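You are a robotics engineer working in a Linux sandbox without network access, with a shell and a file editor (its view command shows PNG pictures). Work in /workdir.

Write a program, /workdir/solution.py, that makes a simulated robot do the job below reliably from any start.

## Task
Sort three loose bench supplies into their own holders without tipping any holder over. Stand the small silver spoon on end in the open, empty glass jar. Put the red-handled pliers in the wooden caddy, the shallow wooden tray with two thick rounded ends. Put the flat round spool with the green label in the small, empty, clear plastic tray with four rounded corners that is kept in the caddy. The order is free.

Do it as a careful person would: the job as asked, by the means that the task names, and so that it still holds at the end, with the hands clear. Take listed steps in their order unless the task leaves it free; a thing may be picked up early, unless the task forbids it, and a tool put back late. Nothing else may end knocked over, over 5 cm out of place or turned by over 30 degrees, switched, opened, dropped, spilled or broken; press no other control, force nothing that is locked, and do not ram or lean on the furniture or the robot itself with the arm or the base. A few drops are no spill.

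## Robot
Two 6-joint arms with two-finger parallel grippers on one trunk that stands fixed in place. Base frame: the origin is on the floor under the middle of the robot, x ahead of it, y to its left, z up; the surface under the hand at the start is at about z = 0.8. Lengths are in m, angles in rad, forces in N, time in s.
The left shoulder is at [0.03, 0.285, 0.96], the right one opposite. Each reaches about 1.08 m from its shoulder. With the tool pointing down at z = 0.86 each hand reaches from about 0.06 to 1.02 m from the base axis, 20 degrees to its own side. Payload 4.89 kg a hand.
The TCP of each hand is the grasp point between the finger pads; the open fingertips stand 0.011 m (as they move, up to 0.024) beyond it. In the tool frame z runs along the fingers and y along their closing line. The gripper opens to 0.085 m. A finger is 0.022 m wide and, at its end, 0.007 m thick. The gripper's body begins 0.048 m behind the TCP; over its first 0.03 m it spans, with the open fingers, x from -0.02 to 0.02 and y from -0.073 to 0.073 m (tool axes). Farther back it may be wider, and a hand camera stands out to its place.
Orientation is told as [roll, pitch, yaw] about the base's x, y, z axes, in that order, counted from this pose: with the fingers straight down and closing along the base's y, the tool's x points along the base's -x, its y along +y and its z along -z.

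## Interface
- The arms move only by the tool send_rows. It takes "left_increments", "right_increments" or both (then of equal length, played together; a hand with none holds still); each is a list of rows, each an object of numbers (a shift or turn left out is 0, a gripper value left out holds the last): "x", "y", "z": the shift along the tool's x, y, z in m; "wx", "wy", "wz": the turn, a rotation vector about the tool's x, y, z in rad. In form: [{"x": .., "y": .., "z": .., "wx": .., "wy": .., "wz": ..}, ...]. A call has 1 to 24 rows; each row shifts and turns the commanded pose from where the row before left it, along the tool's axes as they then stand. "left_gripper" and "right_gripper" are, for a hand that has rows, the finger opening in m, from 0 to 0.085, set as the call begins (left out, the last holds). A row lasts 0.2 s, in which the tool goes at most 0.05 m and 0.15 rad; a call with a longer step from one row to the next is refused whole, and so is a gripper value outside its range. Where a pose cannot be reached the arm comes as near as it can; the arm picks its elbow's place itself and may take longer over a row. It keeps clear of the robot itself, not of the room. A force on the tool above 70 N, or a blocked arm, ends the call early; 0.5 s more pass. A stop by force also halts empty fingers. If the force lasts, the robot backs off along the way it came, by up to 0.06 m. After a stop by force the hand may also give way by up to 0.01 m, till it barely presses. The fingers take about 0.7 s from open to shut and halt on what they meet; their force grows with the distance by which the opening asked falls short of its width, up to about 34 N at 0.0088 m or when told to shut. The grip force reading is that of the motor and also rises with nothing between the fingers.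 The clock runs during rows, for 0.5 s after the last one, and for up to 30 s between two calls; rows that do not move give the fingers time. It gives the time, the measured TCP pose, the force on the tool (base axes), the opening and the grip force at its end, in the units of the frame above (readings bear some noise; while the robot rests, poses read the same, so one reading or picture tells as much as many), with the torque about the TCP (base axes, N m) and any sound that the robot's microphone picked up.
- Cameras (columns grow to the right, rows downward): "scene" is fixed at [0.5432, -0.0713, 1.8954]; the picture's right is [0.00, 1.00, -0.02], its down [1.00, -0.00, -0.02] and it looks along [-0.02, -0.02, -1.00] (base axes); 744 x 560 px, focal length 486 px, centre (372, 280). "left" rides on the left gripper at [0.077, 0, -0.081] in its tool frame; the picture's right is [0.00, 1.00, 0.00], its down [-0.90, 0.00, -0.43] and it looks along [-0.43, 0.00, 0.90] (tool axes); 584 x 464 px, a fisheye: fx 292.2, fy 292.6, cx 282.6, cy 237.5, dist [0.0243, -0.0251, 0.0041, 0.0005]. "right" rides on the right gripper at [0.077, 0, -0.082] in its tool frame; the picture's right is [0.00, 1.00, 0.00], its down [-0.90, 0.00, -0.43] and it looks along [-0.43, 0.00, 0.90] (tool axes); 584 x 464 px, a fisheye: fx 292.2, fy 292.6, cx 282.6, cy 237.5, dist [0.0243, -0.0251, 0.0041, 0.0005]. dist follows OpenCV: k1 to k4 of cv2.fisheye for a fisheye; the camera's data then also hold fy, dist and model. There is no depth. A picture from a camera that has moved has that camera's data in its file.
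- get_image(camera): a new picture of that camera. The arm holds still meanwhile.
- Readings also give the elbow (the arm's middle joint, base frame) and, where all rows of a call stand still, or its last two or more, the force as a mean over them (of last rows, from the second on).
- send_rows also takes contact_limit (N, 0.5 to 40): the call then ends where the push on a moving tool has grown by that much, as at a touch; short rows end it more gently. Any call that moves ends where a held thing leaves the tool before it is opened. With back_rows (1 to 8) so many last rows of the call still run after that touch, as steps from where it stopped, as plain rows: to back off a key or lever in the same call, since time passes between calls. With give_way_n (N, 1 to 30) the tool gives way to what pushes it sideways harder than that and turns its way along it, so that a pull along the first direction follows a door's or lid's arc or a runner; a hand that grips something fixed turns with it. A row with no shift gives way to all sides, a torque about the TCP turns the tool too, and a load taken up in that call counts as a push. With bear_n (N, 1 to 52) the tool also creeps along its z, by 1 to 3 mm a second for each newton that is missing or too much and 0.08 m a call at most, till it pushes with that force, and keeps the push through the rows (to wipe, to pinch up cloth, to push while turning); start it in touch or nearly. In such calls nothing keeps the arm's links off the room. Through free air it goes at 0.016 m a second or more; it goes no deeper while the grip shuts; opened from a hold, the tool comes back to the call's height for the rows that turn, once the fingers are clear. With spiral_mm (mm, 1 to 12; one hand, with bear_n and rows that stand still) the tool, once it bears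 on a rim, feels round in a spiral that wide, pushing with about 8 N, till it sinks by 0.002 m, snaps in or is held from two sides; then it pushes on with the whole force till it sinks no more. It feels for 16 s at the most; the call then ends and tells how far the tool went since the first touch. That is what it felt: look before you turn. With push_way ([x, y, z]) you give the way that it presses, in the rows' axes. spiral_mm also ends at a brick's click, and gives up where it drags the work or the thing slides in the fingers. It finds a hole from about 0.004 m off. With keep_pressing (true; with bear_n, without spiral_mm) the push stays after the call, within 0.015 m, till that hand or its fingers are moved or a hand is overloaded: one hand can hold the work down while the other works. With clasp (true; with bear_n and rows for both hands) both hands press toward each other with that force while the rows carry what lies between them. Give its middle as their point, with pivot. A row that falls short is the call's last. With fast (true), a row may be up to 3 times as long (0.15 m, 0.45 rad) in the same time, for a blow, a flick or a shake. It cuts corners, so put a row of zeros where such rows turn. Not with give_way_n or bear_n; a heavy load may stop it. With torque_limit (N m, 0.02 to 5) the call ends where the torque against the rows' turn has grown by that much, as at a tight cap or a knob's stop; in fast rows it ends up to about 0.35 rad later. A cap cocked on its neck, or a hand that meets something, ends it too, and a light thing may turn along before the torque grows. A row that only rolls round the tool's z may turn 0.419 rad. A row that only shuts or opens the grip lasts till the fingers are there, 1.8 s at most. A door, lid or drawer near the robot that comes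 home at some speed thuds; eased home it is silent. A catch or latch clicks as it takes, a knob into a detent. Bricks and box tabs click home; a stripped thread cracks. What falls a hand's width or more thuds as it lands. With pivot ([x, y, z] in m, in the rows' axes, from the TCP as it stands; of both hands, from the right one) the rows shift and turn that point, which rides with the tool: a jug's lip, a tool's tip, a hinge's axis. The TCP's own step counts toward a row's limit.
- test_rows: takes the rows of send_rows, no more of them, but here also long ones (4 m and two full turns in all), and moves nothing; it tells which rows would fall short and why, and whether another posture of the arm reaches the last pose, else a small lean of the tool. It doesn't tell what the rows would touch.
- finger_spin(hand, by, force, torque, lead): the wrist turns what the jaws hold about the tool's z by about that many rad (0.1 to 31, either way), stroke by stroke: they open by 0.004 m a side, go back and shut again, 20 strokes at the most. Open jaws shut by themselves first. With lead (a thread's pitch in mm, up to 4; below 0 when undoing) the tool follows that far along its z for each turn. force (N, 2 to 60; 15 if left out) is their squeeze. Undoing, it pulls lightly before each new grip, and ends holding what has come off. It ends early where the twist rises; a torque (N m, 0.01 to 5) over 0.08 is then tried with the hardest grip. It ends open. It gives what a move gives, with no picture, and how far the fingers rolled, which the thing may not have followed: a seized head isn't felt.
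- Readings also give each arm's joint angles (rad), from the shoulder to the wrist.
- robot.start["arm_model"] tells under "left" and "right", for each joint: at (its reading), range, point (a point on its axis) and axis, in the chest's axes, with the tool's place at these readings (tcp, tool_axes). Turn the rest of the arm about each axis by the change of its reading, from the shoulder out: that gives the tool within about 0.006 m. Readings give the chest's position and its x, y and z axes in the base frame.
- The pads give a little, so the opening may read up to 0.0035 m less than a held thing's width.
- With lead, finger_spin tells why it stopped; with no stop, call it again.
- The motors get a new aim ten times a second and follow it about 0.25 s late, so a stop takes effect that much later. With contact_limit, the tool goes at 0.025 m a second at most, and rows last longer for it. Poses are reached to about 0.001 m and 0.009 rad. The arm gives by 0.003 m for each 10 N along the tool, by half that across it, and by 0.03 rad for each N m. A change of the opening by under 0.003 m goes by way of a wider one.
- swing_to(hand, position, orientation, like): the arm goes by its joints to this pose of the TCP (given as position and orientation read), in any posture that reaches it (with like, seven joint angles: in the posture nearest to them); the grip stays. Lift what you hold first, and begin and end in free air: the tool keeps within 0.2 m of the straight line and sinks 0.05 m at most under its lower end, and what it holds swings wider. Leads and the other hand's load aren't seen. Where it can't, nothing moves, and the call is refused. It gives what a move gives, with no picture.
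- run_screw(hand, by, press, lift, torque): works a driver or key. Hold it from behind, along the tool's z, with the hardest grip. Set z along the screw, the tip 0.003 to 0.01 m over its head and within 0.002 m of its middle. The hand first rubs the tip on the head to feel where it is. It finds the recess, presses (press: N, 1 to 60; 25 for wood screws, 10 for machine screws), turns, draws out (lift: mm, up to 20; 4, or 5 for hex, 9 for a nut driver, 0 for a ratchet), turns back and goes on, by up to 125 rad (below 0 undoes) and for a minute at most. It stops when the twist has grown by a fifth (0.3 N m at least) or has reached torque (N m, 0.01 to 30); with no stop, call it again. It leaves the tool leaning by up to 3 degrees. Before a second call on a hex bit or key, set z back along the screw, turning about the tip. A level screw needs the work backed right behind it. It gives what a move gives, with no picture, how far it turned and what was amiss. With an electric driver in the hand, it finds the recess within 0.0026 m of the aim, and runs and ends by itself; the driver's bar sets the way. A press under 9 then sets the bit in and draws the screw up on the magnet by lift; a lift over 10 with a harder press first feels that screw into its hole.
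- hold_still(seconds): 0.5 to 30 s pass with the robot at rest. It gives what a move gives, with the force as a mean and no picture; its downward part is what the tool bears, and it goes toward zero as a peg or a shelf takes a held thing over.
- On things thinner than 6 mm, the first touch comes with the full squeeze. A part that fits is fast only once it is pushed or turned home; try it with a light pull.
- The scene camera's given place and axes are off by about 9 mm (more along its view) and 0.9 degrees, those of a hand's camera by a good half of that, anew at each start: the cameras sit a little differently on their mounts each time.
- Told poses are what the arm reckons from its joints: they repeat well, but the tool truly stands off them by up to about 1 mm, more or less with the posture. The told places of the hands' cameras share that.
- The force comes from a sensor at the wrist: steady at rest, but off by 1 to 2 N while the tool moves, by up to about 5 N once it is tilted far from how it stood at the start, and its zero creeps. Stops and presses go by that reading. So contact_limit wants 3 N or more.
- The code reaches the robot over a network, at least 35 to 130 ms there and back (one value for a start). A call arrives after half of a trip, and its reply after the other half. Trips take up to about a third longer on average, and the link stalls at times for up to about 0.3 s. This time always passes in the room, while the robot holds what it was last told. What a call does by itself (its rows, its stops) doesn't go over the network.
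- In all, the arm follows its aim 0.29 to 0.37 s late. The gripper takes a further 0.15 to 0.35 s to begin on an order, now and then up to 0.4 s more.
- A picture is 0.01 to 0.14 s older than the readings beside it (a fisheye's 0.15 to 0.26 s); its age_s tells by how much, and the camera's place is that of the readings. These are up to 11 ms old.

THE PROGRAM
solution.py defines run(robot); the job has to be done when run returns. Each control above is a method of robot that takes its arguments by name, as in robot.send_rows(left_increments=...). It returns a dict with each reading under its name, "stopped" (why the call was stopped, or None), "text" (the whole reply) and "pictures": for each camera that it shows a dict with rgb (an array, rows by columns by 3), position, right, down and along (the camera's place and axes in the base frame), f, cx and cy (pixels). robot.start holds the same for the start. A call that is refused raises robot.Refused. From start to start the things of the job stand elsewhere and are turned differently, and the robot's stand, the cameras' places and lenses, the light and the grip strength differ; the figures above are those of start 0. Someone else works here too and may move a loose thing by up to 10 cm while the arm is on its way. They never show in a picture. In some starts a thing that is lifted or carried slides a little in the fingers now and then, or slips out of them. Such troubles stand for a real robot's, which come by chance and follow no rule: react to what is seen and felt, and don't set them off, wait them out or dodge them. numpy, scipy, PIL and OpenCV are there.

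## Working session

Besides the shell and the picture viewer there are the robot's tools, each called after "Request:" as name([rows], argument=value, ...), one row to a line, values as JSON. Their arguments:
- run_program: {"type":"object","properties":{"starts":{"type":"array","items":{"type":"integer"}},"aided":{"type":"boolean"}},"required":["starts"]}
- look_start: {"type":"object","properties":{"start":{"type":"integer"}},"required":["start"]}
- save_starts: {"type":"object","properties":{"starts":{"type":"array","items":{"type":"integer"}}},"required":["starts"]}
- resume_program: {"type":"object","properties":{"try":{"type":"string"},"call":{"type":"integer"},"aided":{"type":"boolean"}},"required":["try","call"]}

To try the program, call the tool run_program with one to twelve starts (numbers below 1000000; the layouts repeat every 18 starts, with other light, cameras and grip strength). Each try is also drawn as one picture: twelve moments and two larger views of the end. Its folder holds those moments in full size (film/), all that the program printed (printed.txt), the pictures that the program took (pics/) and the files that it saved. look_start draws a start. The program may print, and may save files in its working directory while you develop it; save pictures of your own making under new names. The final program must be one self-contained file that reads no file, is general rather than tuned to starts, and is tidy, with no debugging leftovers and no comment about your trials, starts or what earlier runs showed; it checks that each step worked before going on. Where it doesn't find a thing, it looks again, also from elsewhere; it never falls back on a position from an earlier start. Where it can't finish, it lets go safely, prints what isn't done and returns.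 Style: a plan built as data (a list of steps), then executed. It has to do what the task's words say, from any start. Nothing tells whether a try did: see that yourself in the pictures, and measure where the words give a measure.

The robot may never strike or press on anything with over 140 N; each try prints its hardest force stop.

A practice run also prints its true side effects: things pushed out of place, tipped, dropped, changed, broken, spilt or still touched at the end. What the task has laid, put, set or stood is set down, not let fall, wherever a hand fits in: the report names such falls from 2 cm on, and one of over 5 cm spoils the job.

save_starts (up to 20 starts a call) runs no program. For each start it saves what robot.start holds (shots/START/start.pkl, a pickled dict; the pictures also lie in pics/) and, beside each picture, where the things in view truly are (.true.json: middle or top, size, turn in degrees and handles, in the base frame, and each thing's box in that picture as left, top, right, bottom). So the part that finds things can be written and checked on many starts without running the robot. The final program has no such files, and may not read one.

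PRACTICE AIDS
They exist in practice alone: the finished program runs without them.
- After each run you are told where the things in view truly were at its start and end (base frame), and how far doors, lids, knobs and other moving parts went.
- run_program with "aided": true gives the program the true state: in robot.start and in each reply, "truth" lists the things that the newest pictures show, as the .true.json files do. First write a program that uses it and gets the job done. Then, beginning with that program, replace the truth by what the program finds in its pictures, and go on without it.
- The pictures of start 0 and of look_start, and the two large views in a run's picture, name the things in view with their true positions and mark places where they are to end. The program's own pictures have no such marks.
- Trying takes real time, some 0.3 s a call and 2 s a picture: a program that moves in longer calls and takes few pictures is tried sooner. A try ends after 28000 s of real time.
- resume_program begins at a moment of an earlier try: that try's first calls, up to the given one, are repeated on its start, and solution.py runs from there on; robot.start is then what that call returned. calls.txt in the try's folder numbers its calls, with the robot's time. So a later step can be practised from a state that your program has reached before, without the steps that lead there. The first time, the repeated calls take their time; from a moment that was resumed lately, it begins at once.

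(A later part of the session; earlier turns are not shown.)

```bash
cd /workdir; cat src/70_plan.py
```

```text
# ---------------------------------------------------------------- ways to take and to put

Grasp = collections.namedtuple("Grasp", "cost pose opening width direct")
HOVER, LIFT, PUSH = 0.07, 0.048, 0.06
DEEPEST_HOLD = 0.005        # with the fingertips farther below it, the spool would fall too far into the tray
BLOCKED = np.inf
MIDWAY = frame([0.55, -0.15, BENCH + 0.3], DOWN)


def grasp_at(x, side, pitch, width, height, roll=0.0):
    """The tool's pose in a thing's frame that pinches it at x, with the shut fingertips at this height."""
    axes, tip = tool_axes(side, pitch, roll), fingertip(width)
    position = [x, 0, 0] - axes @ [-0.006 * np.clip(pitch / rad(25), -1, 1), 0, tip - 0.003]
    position[2] = height + abs(axes[2]) @ [0.011, width / 2 + 0.011, tip]
    return frame(position, axes)


def tips_below(grasp, width):
    """How far the fingertips stand below the underside of what they hold."""
    corners = box(-0.011, 0.011, -width / 2 - 0.003, width / 2 + 0.003, fingertip(width))
    return -apply(grasp, np.array(corners))[:, 2].min()


def spool_grasps():
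    """The spool can go into the tray if the upright fingers hold its upper half only."""
    for side, pitch, (opening, cost) in itertools.product(
            range(0, 360, 10), (0, -15, 15, -30, 30), ((0.083, 0), (0.072, 2))):
        yield Grasp(cost + abs(pitch) / 10, grasp_at(0, rad(side), rad(pitch), 0.064, 0.0 if pitch else 0.0045),
                    opening, 0.064, pitch == 0)


def pliers_grasps():
    sites = ((0.002, 0.048, 0), (-0.02, 0.051, 1.5), (-0.042, 0.052, 4))
    for (x, width, cost), side, pitch, skew, slack in itertools.product(
            sites, (0, 180), range(-40, 51, 10), (0, -6, 6, -12, 12), (0.02, 0.011)):
        cost += abs(pitch) / 8 + (skew / 7) ** 2 + side / 360 + (slack < 0.015)
        yield Grasp(cost, grasp_at(x, rad(side + skew), rad(pitch), width, 0.0), width + slack, width, True)


def shutting_grasps():
    """Open pliers are narrowest at the front ends of their handles."""
    for (x, opening), side, pitch, skew in itertools.product(((0.012, 0.083), (0.02, 0.078)), (0, 180),
                                                             range(-50, 51, 10), (0, -8, 8)):
        yield Grasp(100 * x + (pitch / 20) ** 2 + (skew / 7) ** 2,
                    grasp_at(x, rad(side + skew), rad(pitch), 0.046, 0.002), opening, 0.046, False)


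def spoon_grasps():
    """The spoon can go into the jar if it is held by the stem, with the hand leaning away from the bowl.

    Fingers that shut askew roll it over. Beside a wall, the hand has to lean sideways.
    """
    for x, side, pitch, skew in itertools.product((-0.019, -0.024, -0.031, -0.008, 0.008), (0, 180), range(-30, 41, 7),
                                                  (0, -4, 4, -8, 8, -12, 12)):
        direct = x < -0.015 and side == 0 and pitch > 10
        cost = (skew / 3) ** 2 + (((pitch - 22) / 12) ** 2 + ((x + 0.015) / 0.005) ** 2 if direct
                                  else (pitch / 20) ** 2 + 8 + 100 * abs(x))
        yield Grasp(cost, grasp_at(x, rad(side + skew), rad(pitch), 0.006, 0.0), 0.024, 0.006, direct)
    for side, pitch, roll in itertools.product((0, 180), range(-45, 46, 15), (-8, 8, -15, 15, -22, 22)):
        yield Grasp(14 + (pitch / 20) ** 2 + (roll / 10) ** 2,
                    grasp_at(0.004, rad(side), rad(pitch), 0.005, 0.0, rad(roll)), 0.018, 0.005, False)


GRASPS = {thing: sorted(ways(), key=lambda grasp: grasp.cost)
          for thing, ways in ((SPOOL, spool_grasps), (PLIERS, pliers_grasps), (SPOON, spoon_grasps))}


def in_jar(jar, bearing, lean, off):
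    """The spoon standing in the jar with its hollow toward a bearing and its stem so far off the neck's middle."""
    axes = turn(UP * bearing) @ turn([0, np.pi / 2 - lean, 0])
    tip = jar + UP * JAR_FLOOR + heading(bearing) * ((JAR_HEIGHT - JAR_FLOOR) * np.tan(lean) - off)
    return frame(tip - axes @ [0.071, 0, 0.009], axes)


def pushed(pose, point, way):
    """The poses through which a thing slides and turns on the bench when a point of it is pushed."""
    step = way * PUSH / 6
    for _ in range(6):
        lever = point - pose[:3, 3]
        spin = turn(np.cross(lever, step) / (0.045 ** 2 + lever @ lever))
        point = point + step
        pose = frame(point - spin @ lever, spin @ pose[:3, :3])
        yield pose


def crowding(gap, ample=0.015):
    return BLOCKED if gap < 0.002 else (max(0.0, ample - gap) / 0.005) ** 2


def backed(tool, distance):
    return shifted(tool, -distance * tool[:3, 2])


def cheapest(options):
    return min(options, key=lambda option: option[0], default=(BLOCKED, None))


class Planner:
    """Chooses poses and ways of the hand that keep clear of everything but the thing that it handles."""

    def __init__(self, linkage, points, poses, thing=None, tried=()):
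        self.linkage, self.points, self.poses, self.thing, self.tried = linkage, points, poses, thing, tried
        self.flat = height_map(points)
        bodies = [apply(pose, other.body) for other, pose in poses.items() if other is not thing]
        self.space = Space(np.maximum(solid_relief(points), height_map(np.vstack([np.zeros((0, 3)), *bodies]))))

    def gap(self, tool, width, grasp=None, leeway=0.0):
        """The least distance from the arm, the hand and what it holds to anything else."""
        spheres = self.linkage.spheres(tool, leeway)
        if spheres is None:
            return -1.0
        local = hand_points(round(width, 3))
        points = apply(tool, local)
        links = np.minimum(self.space.clearance(spheres), spheres[:, 2] - BENCH - 0.08) - self.linkage.RADIUS - 0.01
        gaps = [links.min(), self.space.clearance(points).min(), points[local[:, 2] < -0.02, 2].min() - BENCH]
        if grasp is not None:
            points = apply(tool @ inv(grasp), self.thing.outline)
            gaps += [self.space.clearance(points).min(), points[:, 2].min() - BENCH]
        return min(gaps)

    def repeats(self, tool):
        """How often the fingertips have been tried at this place before."""
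        return sum(np.hypot(*apply(tool - other, 0.02 * UP)[:2]) < 0.012 and abs(tool[:, 1] @ other[:, 1]) > 0.9
                   for other in self.tried)

    def covers(self, pose):
        """Whether the thing, in this pose, is over the caddy's floor or over anything else."""
        if CADDY in self.poses and (abs((inv(self.poses[CADDY]) @ pose)[:2, 3]) < CADDY_INSIDE).all():
            return True
        return (self.space.floor_clearance(apply(pose, self.thing.body[::5])) == 0).mean() > 0.01

    def approach_cost(self, tool, width, way=None):
        """How awkward it is to bring the hand to a pose, along the fingers or along another way."""
        gap = self.gap(tool, width)
        for offset in [] if gap < 0 else [-HOVER * tool[:3, 2]] + ([] if way is None else [way]):
            gap = min(gap, *(self.gap(shifted(tool, share * offset), width) for share in (0.35, 1)))
        return crowding(gap) + 0.03 * self.linkage.twist(tool) ** 2 + 4 * self.repeats(tool)

    def route(self, start, goal, width, grasp=None):
        """The lowest clear way to a goal: up, across and down. A load is kept low till the goal is near."""
        def raised(pose, z):
            pose = shifted(pose, UP * (z - pose[2, 3]))
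            inward = unit((self.linkage.foot - pose[:3, 3]) * [1, 1, 0])
            tries = (shifted(pose, inward * pull) for pull in np.arange(0, 0.1, 0.01))
            return next((each for each in tries if self.linkage.spheres(each) is not None), pose)

        def clear(corners):
            return all(self.gap(pose, width, grasp, 1) > 0.017
                       for a, b in zip(corners, corners[1:]) for pose in self.linkage.line(a, b, 0.02))

        across, low = (goal - start)[:3, 3] * [1, 1, 0], []
        if grasp is not None and np.linalg.norm(across) > 0.18:
            near = shifted(start, across - 0.15 * unit(across))
            stretches = ([raised(start, z), raised(near, z)] for z in np.arange(start[2, 3], goal[2, 3], 0.015))
            low = next(filter(clear, stretches), [])
        start = low[-1] if low else start
        for detour, rise in itertools.product(([], [MIDWAY]), np.arange(0, 0.3, 0.015)):
            corners = [raised(pose, max(start[2, 3], goal[2, 3]) + rise) for pose in (start, *detour, goal)]
            if clear(corners):
                return [*low, *corners, goal]
        raise Trouble("there is no clear way for the hand")

    def spool_places(self, grasp):
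        """Over the tray, with the fingers as far off the caddy's walls as can be and the camera toward its middle."""
        if tips_below(grasp, 0.064) > DEEPEST_HOLD:
            return []
        poses = [frame(self.poses[TRAY][:3, 3] + 0.055 * UP, turn(UP * angle)) for angle in rad(np.arange(0, 360, 2))]
        tools = [inv(self.poses[CADDY]) @ pose @ grasp for pose in poses]
        fingers = np.array(box(-0.011, 0.011, -0.044, 0.044))
        rooms = [min(0.012, (CADDY_INSIDE - abs(apply(tool, fingers)[:, :2])).min()) for tool in tools]
        places = [(2000 * (max(rooms) - room) + 10 * np.hypot(*(tool @ CAMERA)[:2, 3]), pose, 0.01 * UP)
                  for pose, tool, room in zip(poses, tools, rooms)]
        return sorted(places, key=lambda place: place[0])

    def pliers_places(self):
        """On the caddy's floor, where there is most room."""
        caddy, spots = self.poses[CADDY], []
        shifts = np.mgrid[-0.06:0.061:0.004, -0.08:0.081:0.004, CADDY_FLOOR - BENCH:1].reshape(3, -1).T
        body = np.vstack([PLIERS.outline[:90], PLIERS.body[::29]])
        for angle in rad(np.arange(0, 360, 5)):
            points = body @ turn(UP * angle).T + shifts[:, None]
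            walls = (CADDY_INSIDE - abs(points[..., :2])).min((1, 2))
            inside = walls > 0.005
            points = apply(caddy, points[inside])
            gaps = self.space.floor_clearance(points)
            costs = ((np.maximum(0.012 - gaps.min(1), 0) / 0.006) ** 2
                     + (np.maximum(0.014 - walls[inside], 0) / 0.004) ** 2
                     + 60 * (gaps < 0.002).mean(1) + 30 * (self.flat[ROOM.cells(points)] > 0).mean(1))
            spots += [(cost, caddy @ frame(shift, turn(UP * angle)), LIFT * UP)
                      for cost, shift in zip(costs, shifts[inside]) if cost < 12]
        return sorted(spots, key=lambda spot: spot[0])[:400]

    def spoon_places(self):
        """Bowl down on the middle of the jar's floor, or just over it, with the stem near the neck's far side."""
        jar = self.poses[JAR][:3, 3]
        for (lean, cost), rise, bearing in itertools.product(((rad(13), 0), (rad(18), 2)), np.arange(5) * 0.004,
                                                             rad(np.arange(0, 360, 10))):
            handle = apply(in_jar(jar, bearing, rad(30), 0.02), SPOON.outline[SPOON.outline[:, 0] < -0.04])
            cost_here = cost + (rise / 0.0045) ** 2 + min(4, crowding(self.space.clearance(handle).min()))
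            yield cost_here, shifted(in_jar(jar, bearing, lean, 0.014), rise * UP), (0.088 - rise) * UP

    def place(self, grasp, width):
        """The cost of the best pose in the thing's holder, that pose, and the way back out."""
        places = (self.spool_places(grasp) if self.thing is SPOOL else
                  self.pliers_places if self.thing is PLIERS else self.spoon_places())
        best = (BLOCKED, None, None)
        for cost, pose, way in places:
            if cost < best[0]:
                best = cheapest([best, (cost + self.approach_cost(pose @ grasp, width + 0.006, way), pose, way)])
        return best

    def spare_place(self, grasp, width, spots):
        """A bare spot of the bench, between the given ones, from which the thing is easy to take."""
        random, ideal, options = np.random.default_rng(0), GRASPS[self.thing][0], []
        unmarked = ROOM.cell * cv2.distanceTransform(np.uint8(self.flat == 0), cv2.DIST_L2, 5)
        for shares in random.dirichlet(np.full(len(spots), 0.5), 2500):
            pose = frame(shares @ spots + [*random.normal(0, 0.015, 2), 0], turn(UP * random.uniform(0, 2 * np.pi)))
            points = apply(pose, self.thing.outline)
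            room = min(self.space.floor_clearance(points).min(), unmarked[ROOM.cells(points)].min() + 0.005)
            if room > 0.01 and len(options) < 250:
                distance = np.linalg.norm(pose[:3, 3] - self.poses[self.thing][:3, 3])
                options.append((crowding(room, 0.025) + 5 * distance + self.approach_cost(pose @ grasp, width + 0.015)
                                + 2 * self.approach_cost(pose @ ideal.pose, ideal.opening), pose))
        return cheapest(options)

    def reachable(self, grasps):
        """Those of the grasps that the hand can make, with their costs; less deep only if need be.

        What is mapped as low may be a mere shadow, so the fingers may feel for it if they have no better place.
        """
        def awkwardness(tool, opening):
            cost = self.approach_cost(tool, opening)
            return cost if cost < BLOCKED else 9 + bold.approach_cost(tool, opening)

        bold = Planner(self.linkage, self.points[self.points[:, 2] > BENCH + 0.018], self.poses, self.thing, self.tried)
        pose = self.poses[self.thing]
        ground = max(BENCH, apply(pose, self.thing.outline)[:, 2].min()) - 0.0015
        for rise in (0, 0.003, 0.006):
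            raised = (grasp._replace(pose=shifted(grasp.pose, rise * UP)) for grasp in grasps)
            options = [(grasp.cost + awkwardness(pose @ grasp.pose, grasp.opening), grasp) for grasp in raised
                       if apply(pose @ grasp.pose, hand_points(grasp.width))[:, 2].min() > ground]
            if cheapest(options)[0] < BLOCKED:
                return sorted((option for option in options if option[0] < BLOCKED), key=lambda option: option[0])
        raise DeadEnd(f"the hand cannot get at the {self.thing.name}")

    def grasp(self):
        """The best grasp; it is not direct if the thing has to be set aside and taken anew."""
        best, options = (BLOCKED, None), self.reachable(GRASPS[self.thing])
        for cost, grasp in [option for option in options if option[1].direct][:6]:
            if cost < best[0] - 3:
                best = cheapest([best, (cost + self.place(grasp.pose, grasp.width)[0], grasp)])
        dbg("  grasp options", len(options), "direct", round(best[0], 1), "any", round(options[0][0], 1))  #DEV
        return best[1] if best[0] < options[0][0] + 14 else options[0][1]._replace(direct=False)

    def pushes(self, goal):
        """Points of the thing's outline and ways to push them, costed by what it sweeps over and where it ends."""
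        start = self.poses[self.thing]
        points, normals = trace(apply(start, self.thing.outline[:90]), 30)
        for (point, normal), angle in itertools.product(zip(points, normals), rad([0, -25, 25])):
            way = turn(UP * angle) @ -normal
            poses = list(pushed(start, point, way))
            swept = np.mean([self.space.floor_clearance(apply(pose, self.thing.body[::9])) == 0 for pose in poses])
            if swept < 0.05:
                takeable = any(self.approach_cost(poses[-1] @ grasp.pose, grasp.opening) < 3
                               for grasp in GRASPS[self.thing][::11])
                yield 200 * swept + 100 * np.linalg.norm(poses[-1][:3, 3] - goal) - 6 * takeable, point, way

    def push(self, goal):
        """Two poses of the shut fingers, between which they push the thing into reach or toward a goal."""
        whole = Planner(self.linkage, self.points, self.poses)
        for _, point, way in sorted(self.pushes(goal), key=lambda option: option[0]):
            for pitch, side in itertools.product(rad([0, 18, 28, 36]), rad(np.arange(0, 360, 20))):
                tool = shifted(grasp_at(0, side, pitch, 0, 0.002), point)
                first, last = shifted(tool, -0.028 * way), shifted(tool, (PUSH - 0.012) * way)
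                if whole.approach_cost(first, 0) < 7 and self.approach_cost(last, 0) < 7:
                    return first, last
        raise DeadEnd(f"the hand can neither take nor push the {self.thing.name}")
```

```bash
cd /workdir; cat src/10_head.py src/15_dev.py src/20_arm.py src/40_map.py src/60_things.py
```

```text
"""Sorts a spool, pliers and a spoon into their holders on a beading bench.

The right hand first carries its camera over the bench. From these views the program calibrates the camera,
maps what stands in the way, and finds each thing by fitting a model of its shape. PLAN, at the end of the file,
lists the steps. Each action is checked by sight or by touch, and a step that fails is begun again.
"""
import collections
import contextlib
import dataclasses
import functools
import itertools

import cv2
import numpy as np
from scipy import ndimage
from scipy.optimize import least_squares
from scipy.spatial import cKDTree
from scipy.spatial.transform import Rotation

UP = np.array([0.0, 0.0, 1.0])
DOWN = np.diag([-1.0, 1.0, -1.0])       # tool axes at orientation [0, 0, 0]
BENCH = 0.8
OPEN = 0.085
rad = np.radians
inv = np.linalg.inv


class Trouble(Exception):
    """A step did not have the effect that it should have."""


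class DeadEnd(Trouble):
    """Trying the step again at once would not help."""


def unit(v):
    return v / np.linalg.norm(v, axis=-1, keepdims=True)


def turn(vector):
    return Rotation.from_rotvec(vector).as_matrix()


def heading(angle):
    return np.array([np.cos(angle), np.sin(angle), 0.0])


def frame(position, axes=np.eye(3)):
    pose = np.eye(4)
    pose[:3, :3], pose[:3, 3] = axes, position
    return pose


def shifted(pose, offset):
    return frame(pose[:3, 3] + offset, pose[:3, :3])


def apply(pose, points):
    return points @ pose[:3, :3].T + pose[:3, 3]


def yaw(pose):
    return np.arctan2(pose[1, 0], pose[0, 0])


def halfway(first, second):
    change = inv(first) @ second
    return first @ frame(change[:3, 3] / 2, turn(Rotation.from_matrix(change[:3, :3]).as_rotvec() / 2))


def tool_axes(camera_side, pitch=0.0, roll=0.0):
    """Fingers down with the camera toward a heading; a pitch above 0 points them to that side."""
    return turn(UP * (camera_side + np.pi)) @ turn([0, pitch, 0]) @ turn([roll, 0, 0]) @ DOWN


def camera_pose(picture):
    axes = np.stack([picture["right"], picture["down"], picture["along"]], 1)
    return frame(picture["position"], Rotation.from_matrix(axes).as_matrix())


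def fingertip(width):
    """How far the fingertips stand beyond the TCP at this opening."""
    return np.sqrt(0.05715 ** 2 - (width / 2 - 0.0049) ** 2) - 0.0322

def dbg(*a):  #DEV
    with open("log.txt", "a") as f:  #DEV
        print(*a, file=f)  #DEV
def heard(reply):  #DEV
    return [l[:150] for l in reply["text"].split("\n") if "sound" in l or "short" in l or "heard" in l] or ""  #DEV
def show(pose):  #DEV
    return "%s %s" % (np.round(pose[:3, 3] * 1e3, 1), np.round(Rotation.from_matrix(pose[:3, :3]).as_euler("xyz", degrees=True), 1))  #DEV
def dump(name, data):  #DEV
    import pickle  #DEV
    pickle.dump(data, open(name + ".pkl", "wb"))  #DEV
np.set_printoptions(suppress=True, linewidth=200)  #DEV
NAMES = {"stretch cord spool": "spool", "pliers": "pliers", "bead spoon": "spoon", "empty bead jar": "jar", "clear spool tray": "tray", "wooden caddy": "caddy"}  #DEV
TRUE = {}  #DEV
def note_truth(reply, pose):  #DEV
    things = reply.get("truth") or []  #DEV
    things = things.get("things", []) if isinstance(things, dict) else things  #DEV
    for t in things:  #DEV
        name = NAMES.get(t["name"])  #DEV
        if name:  #DEV
            now = (tuple(t["centre"]), t.get("yaw"), t.get("tilt"), tuple(t.get("foot_top_z", ())))  #DEV
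            if name in TRUE and TRUE[name] != now:  #DEV
                dbg("   TRUE", name, *now, "in tool", np.round(apply(inv(pose), np.array(t["centre"])) * 1e3))  #DEV
            TRUE[name] = now  #DEV

# ---------------------------------------------------------------- the arm

CAMERA = frame([0.0769, 0, -0.0815], turn([0, rad(-25.5), 0]) @ turn(UP * np.pi / 2))     # in the tool frame


class Linkage:
    """Closed-form kinematics of one arm, in its elbow-up posture."""

    RADIUS = 0.047
    OUTWARD = 0.25      # turned farther to the right, the shoulder's housing stands out over the bench

    def __init__(self, start, hand):
        model = start["arm_model"][hand]
        chest = np.array(start["chest position"])
        point, axis = np.array(model["point"]) + chest, np.array(model["axis"])
        side = axis[1]

        def planar(v):
            return np.linalg.norm(v - side * (v @ side))

        wrist = point[5] + axis[5] * ((point[6] - point[5]) @ axis[5])
        self.foot = point[0]
        self.offset = (wrist - self.foot) @ side
        self.upper, self.fore = planar(point[3] - point[1]), planar(point[4] - point[3])
        self.knuckle = planar(wrist - point[4])
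        self.tool = np.linalg.norm(np.array(model["tcp"]) + chest - wrist)
        self.twist_limit = model["range"][6][1] - 0.11

    def wrist(self, position, along):
        """The wrist's centre, the normal of the arm's plane and the axis of the last joint but one."""
        centre = position - self.tool * along
        x, y = (centre - self.foot)[:2]
        azimuth = np.arctan2(y, x) - np.arcsin(np.clip(self.offset / np.hypot(x, y), -1, 1))
        side = heading(azimuth + np.pi / 2)
        return centre, side, unit(np.cross(along, side))

    def twist(self, pose):
        out = self.wrist(pose[:3, 3], pose[:3, 2])[2]
        return np.arctan2(out @ pose[:3, 1], -out @ pose[:3, 0])

    def line(self, start, goal, step):
        """Poses along a straight line of the TCP, on which the last joint turns evenly."""
        first, last = self.twist(start), self.twist(goal)

        def between(share):
            mixed = start + share * (goal - start)
            along, twist = unit(mixed[:3, 2]), first + share * (last - first)
            out = self.wrist(mixed[:3, 3], along)[2]
            x = -out * np.cos(twist) - np.cross(along, out) * np.sin(twist)
            return frame(mixed[:3, 3], np.stack([x, np.cross(along, x), along], 1))

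        shares = np.linspace(0, 1, 60)
        samples = np.array([between(share) for share in shares])
        turns = Rotation.from_matrix((inv(samples[:-1]) @ samples[1:])[:, :3, :3]).magnitude()
        shifts = np.linalg.norm(np.diff(samples[:, :3, 3], axis=0), axis=1)
        rows = np.r_[0, np.cumsum(np.maximum(shifts / step, turns / min(0.12, 5 * step)))]
        return [between(share) for share in np.interp(np.linspace(0, rows[-1], 2 + int(rows[-1])), rows, shares)]

    def spheres(self, pose, leeway=0.0):
        """Centres of spheres that cover forearm and wrist at this tool pose; None if it is out of reach.

        With a leeway of 1 the arm may go right up to its limits.
        """
        along = pose[:3, 2]
        centre, side, out = self.wrist(pose[:3, 3], along)
        inner = centre - self.knuckle * out
        end = inner - self.offset * side
        span = np.linalg.norm(end - self.foot)
        if leeway < max((0.2 - span) / 0.02, (span - self.upper - self.fore + 0.008) / 0.006,
                        (abs(along @ side - 0.05) - 0.9) / 0.03, (abs(self.twist(pose)) - self.twist_limit) / 0.09,
                        (side[0] - self.OUTWARD) / 0.03, (0.27 - np.hypot(*(centre - self.foot)[:2])) / 0.02):
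            return None
        line = (end - self.foot) / span
        near = (span ** 2 + self.upper ** 2 - self.fore ** 2) / (2 * span)
        elbow = self.foot + line * near + np.cross(line, side) * np.sqrt(self.upper ** 2 - near ** 2)
        links = [(elbow, end), (end - 0.03 * side, inner), (inner - 0.02 * out, centre),
                 (centre - 0.02 * along, centre + 0.1 * along)]
        return np.vstack([np.linspace(a, b, 7) for a, b in links])


class Arm:
    """Moves one hand and keeps its latest readings."""

    def __init__(self, robot, hand):
        self.robot, self.hand = robot, hand
        self.linkage = Linkage(robot.start, hand)
        self.offset = np.zeros(3)       # what the readings lack to agree with the camera's place
        self.read(robot.start)

    def read(self, reply):
        self.pose = frame(reply[self.hand + "_position"] + self.offset,
                          Rotation.from_euler("xyz", reply[self.hand + "_orientation"]).as_matrix() @ DOWN)
        self.width = reply[self.hand + "_width"]
        self.stopped = reply["stopped"]
        self.reply = reply  #DEV

    def send(self, rows, width=None, **options):
        options[self.hand + "_increments"] = rows
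        if width is not None:
            options[self.hand + "_gripper"] = float(np.clip(width, 0, OPEN))
        self.read(self.robot.send_rows(**options))

    def move(self, *goals, step=0.04, width=None, touch=None):
        """Go through the goals on straight lines; tells whether the move was stopped, as by a touch."""
        poses = [self.pose]
        for goal in goals:
            poses += self.linkage.line(poses[-1], goal, step)[1:]
        changes = [inv(a) @ b for a, b in zip(poses, poses[1:])]
        rows = [dict(zip(("x", "y", "z", "wx", "wy", "wz"),
                         map(float, [*change[:3, 3], *Rotation.from_matrix(change[:3, :3]).as_rotvec()])))
                for change in changes]
        options = {"contact_limit": touch} if touch else {}
        for first in range(0, len(rows), 24):
            self.send(rows[first:first + 24], width, **options)
            if self.stopped:
                break
        dbg("  move", self.hand[0], len(rows), "touch" if touch else "", np.round(self.pose[:3, 3], 4), "err", np.round((self.pose - poses[-1])[:3, 3] * 1e3, 1), np.round(Rotation.from_matrix((self.pose @ inv(poses[-1]))[:3, :3]).as_rotvec(), 3), "w", self.width, "F", self.reply[self.hand + "_contact_force"], "t", self.reply["clock"], (self.stopped or "")[:110], heard(self.reply))  #DEV
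        return bool(self.stopped)

    def grip(self, width):
        self.send([{}], width)
        dbg("  grip", round(width, 4), "->", self.width, self.reply[self.hand + "_grip_force"], "F", self.reply[self.hand + "_contact_force"], "t", self.reply["clock"], self.stopped or "", heard(self.reply))  #DEV

    def picture(self):
        """A picture from the hand's camera, once the arm has come to rest."""
        self.read(self.robot.hold_still(seconds=0.5))
        reply = self.robot.get_image(camera=self.hand)
        note_truth(reply, self.pose)  #DEV
        picture = reply["pictures"][self.hand]
        pose = camera_pose(picture) @ inv(CAMERA)
        self.offset += (pose - self.pose)[:3, 3]
        self.pose = pose
        return picture

# ---------------------------------------------------------------- what stands in the way

def edge_points(view, partners):
    """The places in the room of a view's edges, found by sweeping a level plane through them."""
    def logs(some):
        return cv2.GaussianBlur(np.log(some.rgb.astype(np.float32) + 20), (0, 0), 1.2)

    def window(a, b):
        return cv2.blur(cv2.transform(a * b, np.ones((1, 3))), (5, 5))

    def detail(image):
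        fine = image - cv2.GaussianBlur(image, (0, 0), 1.5)
        return fine / np.sqrt(window(fine, fine) + 0.025 ** 2)[..., None]

    v, u = np.mgrid[:view.rgb.shape[0]:2, :view.rgb.shape[1]:2]
    rays = (view.rays(np.dstack([u, v])) @ view.axes.T).astype(np.float32)
    usable = (cv2.erode(view.clear[::2, ::2], np.ones((5, 5))) > 0) & (rays[..., 2] < -0.5)
    rays /= np.minimum(rays[..., 2:], -0.1)
    own = logs(view)[::2, ::2]
    slope = np.sqrt(sum((cv2.Sobel(own, -1, dx, 1 - dx) ** 2).sum(2) for dx in (0, 1)))
    usable &= slope > 0.75 * cv2.dilate(slope, np.ones((5, 5)))
    own, images = detail(own), [logs(partner) for partner in partners]
    levels = BENCH + np.arange(-0.02, 0.2, 0.004)
    scores = []
    for z in levels:
        samples = [partner.sample(view.origin + rays * (z - view.origin[2]), image)
                   for partner, image in zip(partners, images)]
        scores.append(np.sort([(window(own, detail(seen)) * clear)[usable] for seen, clear in samples], 0)[-2])
    scores = np.array(scores)
    level, best = scores.argmax(0), scores.max(0)
    rival = np.where(abs(np.arange(len(levels))[:, None] - level) > 3, scores, -1).max(0)
    sure = (best > 0.5) & (best > rival + 0.15) & (level > 0) & (level < len(levels) - 1)
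    return view.origin + rays[usable][sure] * (levels[level[sure], None] - view.origin[2])


def relief_points(row):
    """Points on what stands on the bench, each confirmed from another view of the row."""
    clouds = [edge_points(view, [row[j] for j in sorted(range(len(row)), key=lambda j: abs(j - i))[1:4]])
              for i, view in enumerate(row)]
    kept = []
    for i, cloud in enumerate(clouds):
        others = cKDTree(np.vstack(clouds[:i] + clouds[i + 1:]))
        kept.append(cloud[others.query(cloud, k=3)[0][:, -1] < 0.008])
    return np.vstack(kept)



ROOM = Grid((0.0, -0.7), (1.3, 0.6), 0.002)


def height_map(points):
    heights = np.zeros(ROOM.shape, np.float32)
    np.maximum.at(heights, ROOM.cells(points), points[:, 2])
    return heights


def solid_relief(points):
    """Heights over the bench, with the gaps between the edges of tall things filled."""
    heights = height_map(points[points[:, 2] > BENCH + 0.006])
    closed = cv2.morphologyEx(heights, cv2.MORPH_CLOSE, cv2.getStructuringElement(cv2.MORPH_ELLIPSE, (21, 21)))
    return np.where(closed > BENCH + 0.03, closed, heights)


class Space:
    """Distances to the columns of a height map."""

    TOPS = np.float32(BENCH + np.r_[0.01:0.0599:0.005, 0.06:0.21:0.01])

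    def __init__(self, heights):
        self.gaps = ROOM.cell * np.dstack([
            np.minimum(cv2.distanceTransform(np.uint8(heights <= below + 1e-4), cv2.DIST_L2, 5), 500)
            for below in (BENCH, *self.TOPS[:-1])])

    def clearance(self, points):
        above = np.maximum(np.float32(points[..., 2:]) - self.TOPS, 0)
        return np.sqrt((self.gaps[ROOM.cells(points)] ** 2 + above ** 2).min(-1))

    def floor_clearance(self, points):
        return self.gaps[..., 0][ROOM.cells(points)]

# ---------------------------------------------------------------- the things (lengths in mm)
# A thing's frame lies in the surface that it rests on; x runs toward the bowl or the jaws.

@dataclasses.dataclass(eq=False, repr=False)
class Thing:
    name: str
    rough: list         # cues that answer from some way off
    fine: list
    least: float        # the rating from which it counts as found
    prisms: list        # its body, as outlines with heights
    turns: np.ndarray   # the headings to try
    cell: float = 0.002
    rest: float = BENCH

    def body(self):
        """Points all over its top."""
        clouds = []
        for outline, height in self.prisms:
            corners = np.int32(np.round(outline))[:, :2]
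            low = corners.min(0)
            area = cv2.fillPoly(np.zeros(corners.max(0) - low + 1, np.uint8), [(corners - low)[:, ::-1]], 1)
            clouds.append(np.c_[low + np.argwhere(area), np.full(area.sum(), height)])
        return np.vstack(clouds) / 1000

    def outline(self):
        """Points round its top and its bottom."""
        return np.vstack([trace([*outline, outline[0]], 90)[0] * [1, 1, 0] + z * UP
                          for outline, height in self.prisms for z in (0, height)]) / 1000


def rounded_box(x, y, radius, z):
    corners = [np.array([sx * (x - radius), sy * (y - radius), 0]) for sx, sy in ((1, 1), (-1, 1), (-1, -1), (1, -1))]
    path = [corner + p for k, corner in enumerate(corners) for p in circle(radius, z)[28 * k:28 * k + 29]]
    return path + path[:1]


def box(x0, x1, y0, y1, z=0):
    return [(x0, y0, z), (x1, y0, z), (x1, y1, z), (x0, y1, z)]


def both(path):
    return path, mirrored(path)


BOWL = [(47.5 + 23.5 * np.cos(a), 14.2 * np.sin(a) * (1 - 0.08 * np.cos(a)), 10.5) for a in np.linspace(-2.8, 2.8, 40)]
STEM = [(-67, 0, 2), (-45, 0, 3), (0, 0, 11), (19, 0, 13)]
GRIP = [(-82, 14.5, 9), (-45, 14.5, 9), (-20, 12.5, 9), (0, 9.5, 9), (10, 7, 9), (17, 7.5, 9), (18, 19, 9),
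        (10, 22.5, 9), (-15, 24.7, 9), (-45, 26.5, 9), (-82, 25.5, 9), (-82, 14.5, 9)]
FLANK = [*GRIP[6:10], (-87, 26, 9)]
JAWS = [(30, -13, 8), (35, -12, 8), (70, -12, 8), (87, -6, 8), (87, 6, 8), (70, 12, 8), (35, 12, 8), (30, 13, 8)]
HINGE = np.array([49, 0, 0])
HOLLOW = [(47.5 + 14 * np.cos(a), 7 * np.sin(a), 8) for a in np.linspace(0, 2 * np.pi, 20)]
HALO = [(-80, 0, 0), (-76, -14, 0), (10, -14, 0), (28, -24, 0), (60, -25, 0), (82, -10, 0), (82, 0, 0)]
NECK = [(-68, -4.2, 2), (-45, -4, 3), (0, -2.4, 11), (19, -2, 13)]

CADDY_CUES = [c for s in (1, -1) for c in
              cue(yellower, 5, [(185 * s, -110 * s, 30), (185 * s, 110 * s, 30)], 14)
              + cue(yellower, 4, [(115 * s, 115 * s, 35), (-115 * s, 115 * s, 35)], 14)
              + crossed(edge, 3, [(121 * s, -95 * s, 30), (121 * s, 95 * s, 30)], 14, 0.6)
              + crossed(edge, 2.5, [(115 * s, 105 * s, 35), (-115 * s, 105 * s, 35)], 14)]
CADDY_FLOOR, CADDY_INSIDE = BENCH + 0.005, np.array([0.121, 0.105])
JAR_FLOOR, JAR_HEIGHT = 0.004, 0.078
TRAY_HEIGHT = 0.013


def hinged(path, gape):
    """A path on the pliers when their handles stand so far apart."""
    return [HINGE + turn(UP * gape / 2 * np.sign(y * x)) @ [x, y, z] for x, y, z in np.array(path) - HINGE]


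def pliers(gape):
    grips, jaws = both(hinged(GRIP, gape)), hinged(JAWS, gape)
    flanks = both(hinged(FLANK, gape))
    return Thing(
        "pliers",
        rough=[c for side in grips for c in cue(redder, 4, side, 24)] + crossed(edge, 3, jaws, 14),
        fine=[c for side in grips for c in cue(redder, 2, side, 40)] + crossed(edge, 2, jaws, 30),
        least=0.3 if gape else 0.33, prisms=[(flanks[0] + flanks[1] + jaws, 17)], turns=rad(np.arange(0, 360, 5)))


SPOOL = Thing(
    "spool",
    rough=cue(greener, 6, circle(31, 12), 24) + cue(greener, 5, circle(9, 12)[::-1], 8, 0.4),
    fine=crossed(light, 3, circle(28.3, 12), 28, along=1) + cue(greener, 2, circle(32, 12), 28, 0.7),
    least=0.2, prisms=[(circle(32.5, 0), 12)], turns=np.zeros(1))
PLIERS = pliers(0)
GAPING = [pliers(gape) for gape in rad(np.arange(6, 31, 4))]
SPOON_STEM = crossed(stripe, 5.5, STEM, 24, 0.4) + [c for side in both(NECK) for c in crossed(edge, 1.2, side, 16, 0.3)]
SPOON_RIM = crossed(edge, 1.3, BOWL, 40, 2) + SPOON_STEM
SPOON = Thing(
    "spoon",
    rough=crossed(edge, 2, BOWL, 24, 2) + crossed(stripe, 6, STEM, 16, 0.7)
    + crossed(busy, 3, HOLLOW, 8, 0.5, 1) + crossed(busy, 3, HALO + mirrored(HALO), 24, -0.6, 1),
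    fine=SPOON_RIM + cue(other_hue, 8, BOWL, 16, -0.4)
    + crossed(busy, 3, HOLLOW, 16, 0.5, 1) + crossed(busy, 2.5, HALO + mirrored(HALO), 40, -0.6, 1),
    least=0.26, prisms=[(NECK + BOWL + mirrored(NECK), 13)], turns=rad(np.arange(0, 360, 5)), cell=0.0018)
JAR = Thing(
    "jar",
    rough=crossed(faint_stripe, 3, circle(23.7, 62), 24)
    + cue(tinted, 3, circle(29.5, 6), 24, 0.5) + cue(tinted, 3, circle(29.5, 48), 24, 0.5),
    fine=crossed(faint_stripe, 2.5, circle(23.7, 62), 48)
    + cue(tinted, 2, circle(29.5, 6), 36, 0.5) + cue(tinted, 2, circle(29.5, 48), 36, 0.5),
    least=0.24, prisms=[(circle(31, 0), 60), (circle(25, 0) + circle(19, 0), 78)], turns=np.zeros(1), cell=0.0015)
TRAY = Thing(
    "tray",
    rough=crossed(light, 3, rounded_box(35.3, 34.3, 11, 13), 48),
    fine=crossed(light, 2, rounded_box(35.3, 34.3, 11, 13), 80),
    least=0.09, prisms=[(rounded_box(36.5, 35.5, 12, 0), 13)], turns=rad(np.arange(0, 180, 4)),
    cell=0.001, rest=CADDY_FLOOR)
CADDY = Thing(
    "caddy", rough=CADDY_CUES, fine=CADDY_CUES, least=0.3, turns=rad(np.arange(0, 180, 2)), cell=0.003,
    prisms=[(box(*side * np.array(extent)), top) for side in (1, -1) for *extent, top in
            ((-121, 121, 105, 115, 35), (121, 185, -120, 120, 45), (128, 178, -120, 120, 56))])
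BOARD_TOP, BOARD_END = box(-130, 0, -15.5, 15.5, 140), [(0, -12, 140), (0, 12, 140)]
BOARD_CUES = (cue(yellower, 4, BOARD_TOP, 40) + cue(yellower, 6, BOARD_END, 6, 0.5)
              + crossed(edge, 3, BOARD_TOP, 40) + crossed(edge, 3, BOARD_END, 6, 0.5))
BOARD = Thing("backboard", rough=BOARD_CUES, fine=BOARD_CUES, least=0.25, turns=rad(np.arange(70, 111, 2)), cell=0.003,
              prisms=[(box(-600, 2, -18, 18), 140)])
CLEANER_CUES = cue(redder, 5, circle(74, 118)[::-1], 48)
CLEANER = Thing("cleaner", rough=CLEANER_CUES, fine=CLEANER_CUES, least=0.14, turns=np.zeros(1), cell=0.003,
                prisms=[(circle(80, 0), 120)])


def nearest(views, position, count):
    """The views that show a place best."""
    around = position + np.array([circle(0.035, 0.01)[::14]])
    shares = [(view.sample(around)[1] * view.worth(around)).mean() for view in views]
    return [views[k] for k in np.argsort(shares)[::-1][:count] if shares[k] > 0 or max(shares) == 0]


def refine(thing, views, pose, spread, cues=None, loyalty=0.002):
    """The pose near a given one that fits best, and its rating; a round thing keeps its heading."""
    spread, start = np.array(spread), pose
    if len(thing.turns) == 1:
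        spread[5] = 0
    if spread[:3].max() > 0.0025 and not cues:
        pose = fit(thing.rough, views, pose, spread, 5)[0]
        spread = np.minimum(spread, [0.002, 0.002, 0.003, 0.05, 0.05, 0.04])
    if thing is not SPOOL:
        return fit(cues or thing.fine, views, pose, spread, loyalty=loyalty)
    pose = fit(thing.fine[-1:], views, pose, spread, 5)[0]
    spins = np.array([pose @ frame(0, turn(UP * angle)) for angle in np.arange(12) * np.pi / 168])
    pose = spins[rate(thing.fine, views, spins).argmax()]
    pose, rating = fit(thing.fine, views, pose, spread / 2 + [0, 0, 0, 0, 0, 0.02])
    return pose @ frame(0, turn(-UP * yaw(inv(start) @ pose))), rating


def settle(thing, views, pose, shift=0.002):
    """The same for a thing that lies level."""
    return refine(thing, nearest(views, pose[:3, 3], 4), pose, [shift, shift, 0, 0, 0, 0.04])


def propped(thing, views, pose):
    """The same for a thing that may lie on top of others."""
    pose = fit(thing.rough, views, shifted(pose, 0.012 * UP), [0.006, 0.006, 0.012, 0.25, 0.12, 0.06], 8)[0]
    return refine(thing, views, pose, [0.002, 0.002, 0.003, 0.08, 0.04, 0.03])


def candidates(thing, views, low, high):
    """Poses in a region that a thing may have, with their ratings."""
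    poses = scan(thing.rough, views, Grid(low, high, thing.cell), thing.rest, thing.turns, 7 if thing is SPOON else 4)
    options = [settle(thing, views, pose) for pose in poses]
    if thing is SPOON:      # its bowl alone fits either way round
        return [(pose, rating - 0.08 * (rate(SPOON_STEM, nearest(views, pose[:3, 3], 4), pose[None])[0] < 0.08))
                for pose, rating in options]
    return options


def apart(thing, first, second):
    """How far any part of a thing lies from itself in two poses."""
    return np.linalg.norm(apply(first - second, thing.outline), axis=1).max()
```

```bash
cd /workdir; cat src/50_fit.py; cat /tmp/w.py; cat lg.sh; cat ed.py; ls runs | tail -30; sed -n 110,200p runs/018_start79/calls.txt | cut -c1-220
```

```text
# ---------------------------------------------------------------- finding a shape in pictures
# A cue tests three colours in a row (a, b, c; logarithms) at many places of a thing.

def soft(value, scale):
    return value / (abs(value) + scale)


def dot(a, b):
    return np.einsum("...i,...i->...", a, b)


def blend(colours, *weights):
    return colours @ np.float32(weights)


def edge(a, b, c):
    return soft(np.sqrt(dot(a - c, a - c)), 0.3)


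def stripe(a, b, c):
    return soft(np.sqrt(np.maximum(dot(b - a, b - c), 0)), 0.2)


def faint_stripe(a, b, c):
    return soft(np.sqrt(np.maximum(dot(b - a, b - c), 0)), 0.06)


def busy(a, b, c):
    return soft(dot(a + c - 2 * b, a + c - 2 * b), 0.022)


def other_hue(a, b, c):
    return soft(dot(a - c, a - c) - blend(a - c, 1, 1, 1) ** 2 / 3, 0.04)


def light(a, b, c):
    return soft(np.maximum(np.minimum(blend(b - a, 1, 1, 1), blend(b - c, 1, 1, 1)), 0), 0.4)


def redder(a, b, c):
    return soft(blend(a - c, 1, -1, 0), 0.4)


def greener(a, b, c):
    return soft(blend(a - c, -0.7, 1, -0.3), 0.1)


def tinted(a, b, c):
    tint = blend(a - c, -0.5, 1, -0.5) / 0.03
    return 1.4 * tint / (1 + tint * tint)


def yellower(a, b, c):
    return soft(blend(a - c, 0.5, 0.5, -1), 0.3)


Cue = collections.namedtuple("Cue", "test reach points normals weight")


def trace(path, count):
    """Evenly spread points on a path, and the normals to its right."""
    path = np.array(path, float)
    run = np.r_[0, np.cumsum(np.linalg.norm(np.diff(path, axis=0), axis=1))]
    ahead, behind = (np.stack([np.interp((np.arange(count) + 0.5 + side) / count * run[-1], run, column)
                               for column in path.T], 1) for side in (0.02, -0.02))
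    return (ahead + behind) / 2, unit(np.cross(ahead - behind, UP))


def cue(test, reach, path, count, weight=1.0):
    """A test across a path (in mm) that has the inside to its left."""
    points, normals = trace(path, count)
    return [Cue(test, reach / 1000, points / 1000, normals, weight)]


def crossed(test, reach, path, count, weight=1.0, along=-1.0):
    """A test across a path and along it; a line answers only across, clutter both ways."""
    across, = cue(test, reach, path, count, weight)
    return [across, across._replace(normals=np.cross(UP, across.normals), weight=along * weight)]


def circle(radius, z):
    return [radius * heading(angle) + z * UP for angle in np.linspace(0, 2 * np.pi, 113)]


def mirrored(path):
    return [(x, -y, z) for x, y, z in reversed(path)]


def rate(cues, views, poses):
    """How well the views bear out each of the poses, from 0 to about 1."""
    probes = np.vstack([c.points + side * c.reach * c.normals for c in cues for side in (-1, 0, 1)])
    points = (probes @ poses[:, :3, :3].transpose(0, 2, 1) + poses[:, None, :3, 3]).astype(np.float32)
    ends = np.cumsum([len(c.points) for c in cues for _ in range(3)])[:-1]
    total, seen = np.zeros((2, len(cues), len(poses)))
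    for view in views:
        colours, clear = (np.split(part, ends, 1) for part in view.sample(points, view.logs))
        for k, c in enumerate(cues):
            visible = clear[3 * k] & clear[3 * k + 2]
            total[k] += (c.test(*colours[3 * k:3 * k + 3]) * visible).mean(1)
            seen[k] += visible.mean(1)
    weights = np.array([c.weight for c in cues])
    return weights @ (total / np.maximum(seen, 0.6)) / weights[weights > 0].sum()


def fit(cues, views, pose, spread, rounds=12, loyalty=0.002):
    """The best pose near a given one, and its rating; spread is in its own axes, as shifts and turns."""
    def varied(steps):
        changes = np.tile(np.eye(4), (len(steps), 1, 1))
        changes[:, :3, :3], changes[:, :3, 3] = turn(steps[:, 3:] * spread[3:]), steps[:, :3] * spread[:3]
        return pose @ changes

    spread, random = np.array(spread), np.random.default_rng(0)
    middle, scatter = np.zeros(6), np.eye(6)
    for _ in range(rounds):
        steps = np.vstack([middle, random.multivariate_normal(middle, scatter, 40 * np.count_nonzero(spread))])
        merit = rate(cues, views, varied(steps)) - loyalty * dot(steps, steps)
        best = steps[np.argsort(-merit)[:len(steps) // 10]]
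        scatter = 0.75 * np.cov(best.T) + 0.2 * scatter
        middle = best.mean(0)
    found = varied(middle[None])
    return found[0], rate(cues, views, found)[0]


def scan(cues, views, grid, z, angles, count):
    """The most promising level poses all over a grid."""
    def moved(image, offset):
        return np.roll(image, -np.round(offset[:2] / grid.cell).astype(int), (0, 1))

    directions = [heading(angle) for angle in np.arange(16) * np.pi / 8]
    answers = {}
    for test, reach, level in {(c.test, c.reach, round(c.points[:, 2].mean(), 3)) for c in cues}:
        total, seen = np.zeros((16, *grid.shape), np.float32), np.full(grid.shape, 1e-3, np.float32)
        for view in views:
            points = grid.at(z + level).astype(np.float32)
            colours, clear = view.sample(points, view.logs)
            weight = ndimage.minimum_filter(clear, 2 * int(reach / grid.cell) + 3) * view.worth(points)
            for k, direction in enumerate(directions[:8]):
                a, c = moved(colours, -reach * direction), moved(colours, reach * direction)
                total[k] += weight * test(a, colours, c)
                total[k + 8] += weight * test(c, colours, a)
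            seen += weight
        answers[test, reach, level] = total / seen
    best, best_angle = np.full(grid.shape, -1.0, np.float32), np.zeros(grid.shape)
    for angle in angles:
        score, turned = np.zeros(grid.shape, np.float32), turn(UP * angle)
        for c in cues:
            maps = answers[c.test, c.reach, round(c.points[:, 2].mean(), 3)]
            ways = np.argmax(c.normals @ turned.T @ np.transpose(directions), 1)
            score += c.weight / len(ways) * sum(moved(maps[k], turned @ p) for k, p in zip(ways, c.points))
        best_angle[score > best] = angle
        best = np.maximum(best, score)
    peaks = np.argwhere(best == ndimage.maximum_filter(best, int(0.03 / grid.cell)))
    peaks = sorted(map(tuple, peaks), key=lambda peak: -best[peak])[:count]
    scan.last = best, [round(float(best[p]), 2) for p in peaks]  #DEV
    return [frame([*grid.xy[peak], z], turn(UP * best_angle[peak])) for peak in peaks]
import sys; sys.path.insert(0,'/workdir')
from dev3 import *
from sol_dev import *
import sol_dev
sol_dev.dbg=lambda *a:None
TH={t.name:t for t in (BOARD,CLEANER,CADDY,SPOOL,PLIERS,SPOON,JAR,TRAY)}
def runworld(run,s):
    d=pickle.load(open(f'/workdir/runs/{run}/map.pkl','rb'))
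    P={TH[n]:p for n,p in d['poses'].items()}
    P[TRAY]=frame(P[CADDY][:3,3]+[0.052,-0.088,0.005],P[CADDY][:3,:3])
    return P,d['points'],Linkage(pickle.load(open(f'/workdir/shots/{s%18}/start.pkl','rb')),'right')
#!/bin/bash
# condensed log: lg.sh RUN [pattern]
grep -v "^  look" runs/$1/log.txt | grep -v "^  move . [0-9]*  \[.*t [0-9.]*  *$" | grep -v "^  move .* touch .*t [0-9.]*  *$" | sed -e 's/ err \[\([^]]*\)\] \[[^]]*\]/ err [\1]/' -e 's/stopped in row \([0-9]*\) (right hand): the force on the tool changed.*/TOUCH/' -e 's/stopped in row \([0-9]*\) (right hand): the held thing left.*/LEFT row \1/' -e 's/  */ /g' -e "s/\[ /[/g" -e 's/ \]/]/g' -e 's/-0\. /0 /g' -e 's/\([0-9]\)\. /\1 /g' | grep -- "${2:-.}" | cut -c1-150
def sub(f,a,b):
    f='/workdir/src/'+f; s=open(f).read(); assert s.count(a)==1,(f,s.count(a),a); open(f,'w').write(s.replace(a,b))
def between(f,a,b,new):
    f='/workdir/src/'+f; s=open(f).read(); i=s.index(a); j=s.index(b,i) if b else len(s); open(f,'w').write(s[:i]+new+s[j:])
016_start54
016_start55
016_start56
016_start57
016_start58
017_start59
017_start60
017_start61
017_start62
017_start63
017_start64
017_start65
017_start66
017_start67
017_start68
017_start69
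017_start70
018_start71
018_start72
018_start73
018_start74
018_start75
018_start76
018_start77
018_start78
018_start79
018_start80
018_start81
018_start82
019_start79
110 181.5 s hold_still
111 181.6 s get_image
112 183.5 s send_rows
113 184.5 s hold_still
114 184.6 s get_image
115 196.6 s send_rows
116 197.7 s send_rows
117 199.2 s send_rows
118 201.1 s send_rows
119 204.1 s send_rows
120 205.1 s hold_still
121 205.2 s get_image
122 207.2 s send_rows
123 208.2 s hold_still
124 208.3 s get_image
125 224.9 s send_rows
126 226.0 s hold_still
127 226.0 s get_image
128 228.0 s send_rows
129 230.5 s send_rows
130 232.2 s send_rows
131 233.3 s hold_still
132 233.3 s get_image
133 234.5 s send_rows
134 236.2 s send_rows
135 237.9 s send_rows
136 239.8 s send_rows
137 242.6 s send_rows
138 243.7 s hold_still
139 243.7 s get_image
140 245.8 s send_rows
141 246.8 s hold_still
142 246.9 s get_image
143 259.3 s send_rows
144 260.3 s hold_still
145 260.4 s get_image
146 262.4 s send_rows
147 264.9 s send_rows
148 266.6 s send_rows
149 267.6 s hold_still
150 267.7 s get_image
151 268.7 s send_rows
152 270.4 s send_rows
153 272.5 s send_rows
154 274.4 s send_rows
155 277.4 s send_rows
156 278.5 s hold_still
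157 278.5 s get_image
158 280.4 s send_rows
159 281.5 s hold_still
160 281.5 s get_image
161 297.2 s send_rows
162 298.3 s hold_still
163 298.3 s get_image
164 300.2 s send_rows
165 302.7 s send_rows
166 304.4 s send_rows
167 305.5 s hold_still
168 305.5 s get_image
169 306.5 s send_rows
170 308.8 s send_rows
171 312.2 s send_rows
172 314.1 s send_rows
173 317.2 s send_rows
174 318.2 s hold_still
175 318.3 s get_image
176 320.2 s send_rows
177 321.2 s hold_still
178 321.3 s get_image
179 339.3 s send_rows
180 340.2 s send_rows
181 343.5 s send_rows
182 345.2 s send_rows
183 349.9 s send_rows
184 351.8 s send_rows
185 357.9 s send_rows
186 358.8 s send_rows
187 359.8 s hold_still
188 359.9 s get_image
189 361.9 s send_rows
190 362.9 s hold_still
191 363.0 s get_image
192 377.4 s send_rows
193 378.5 s hold_still
194 378.5 s get_image
195 380.5 s send_rows
196 383.0 s send_rows
197 384.9 s send_rows
198 387.7 s send_rows
199 388.8 s hold_still
200 388.8 s get_image
```

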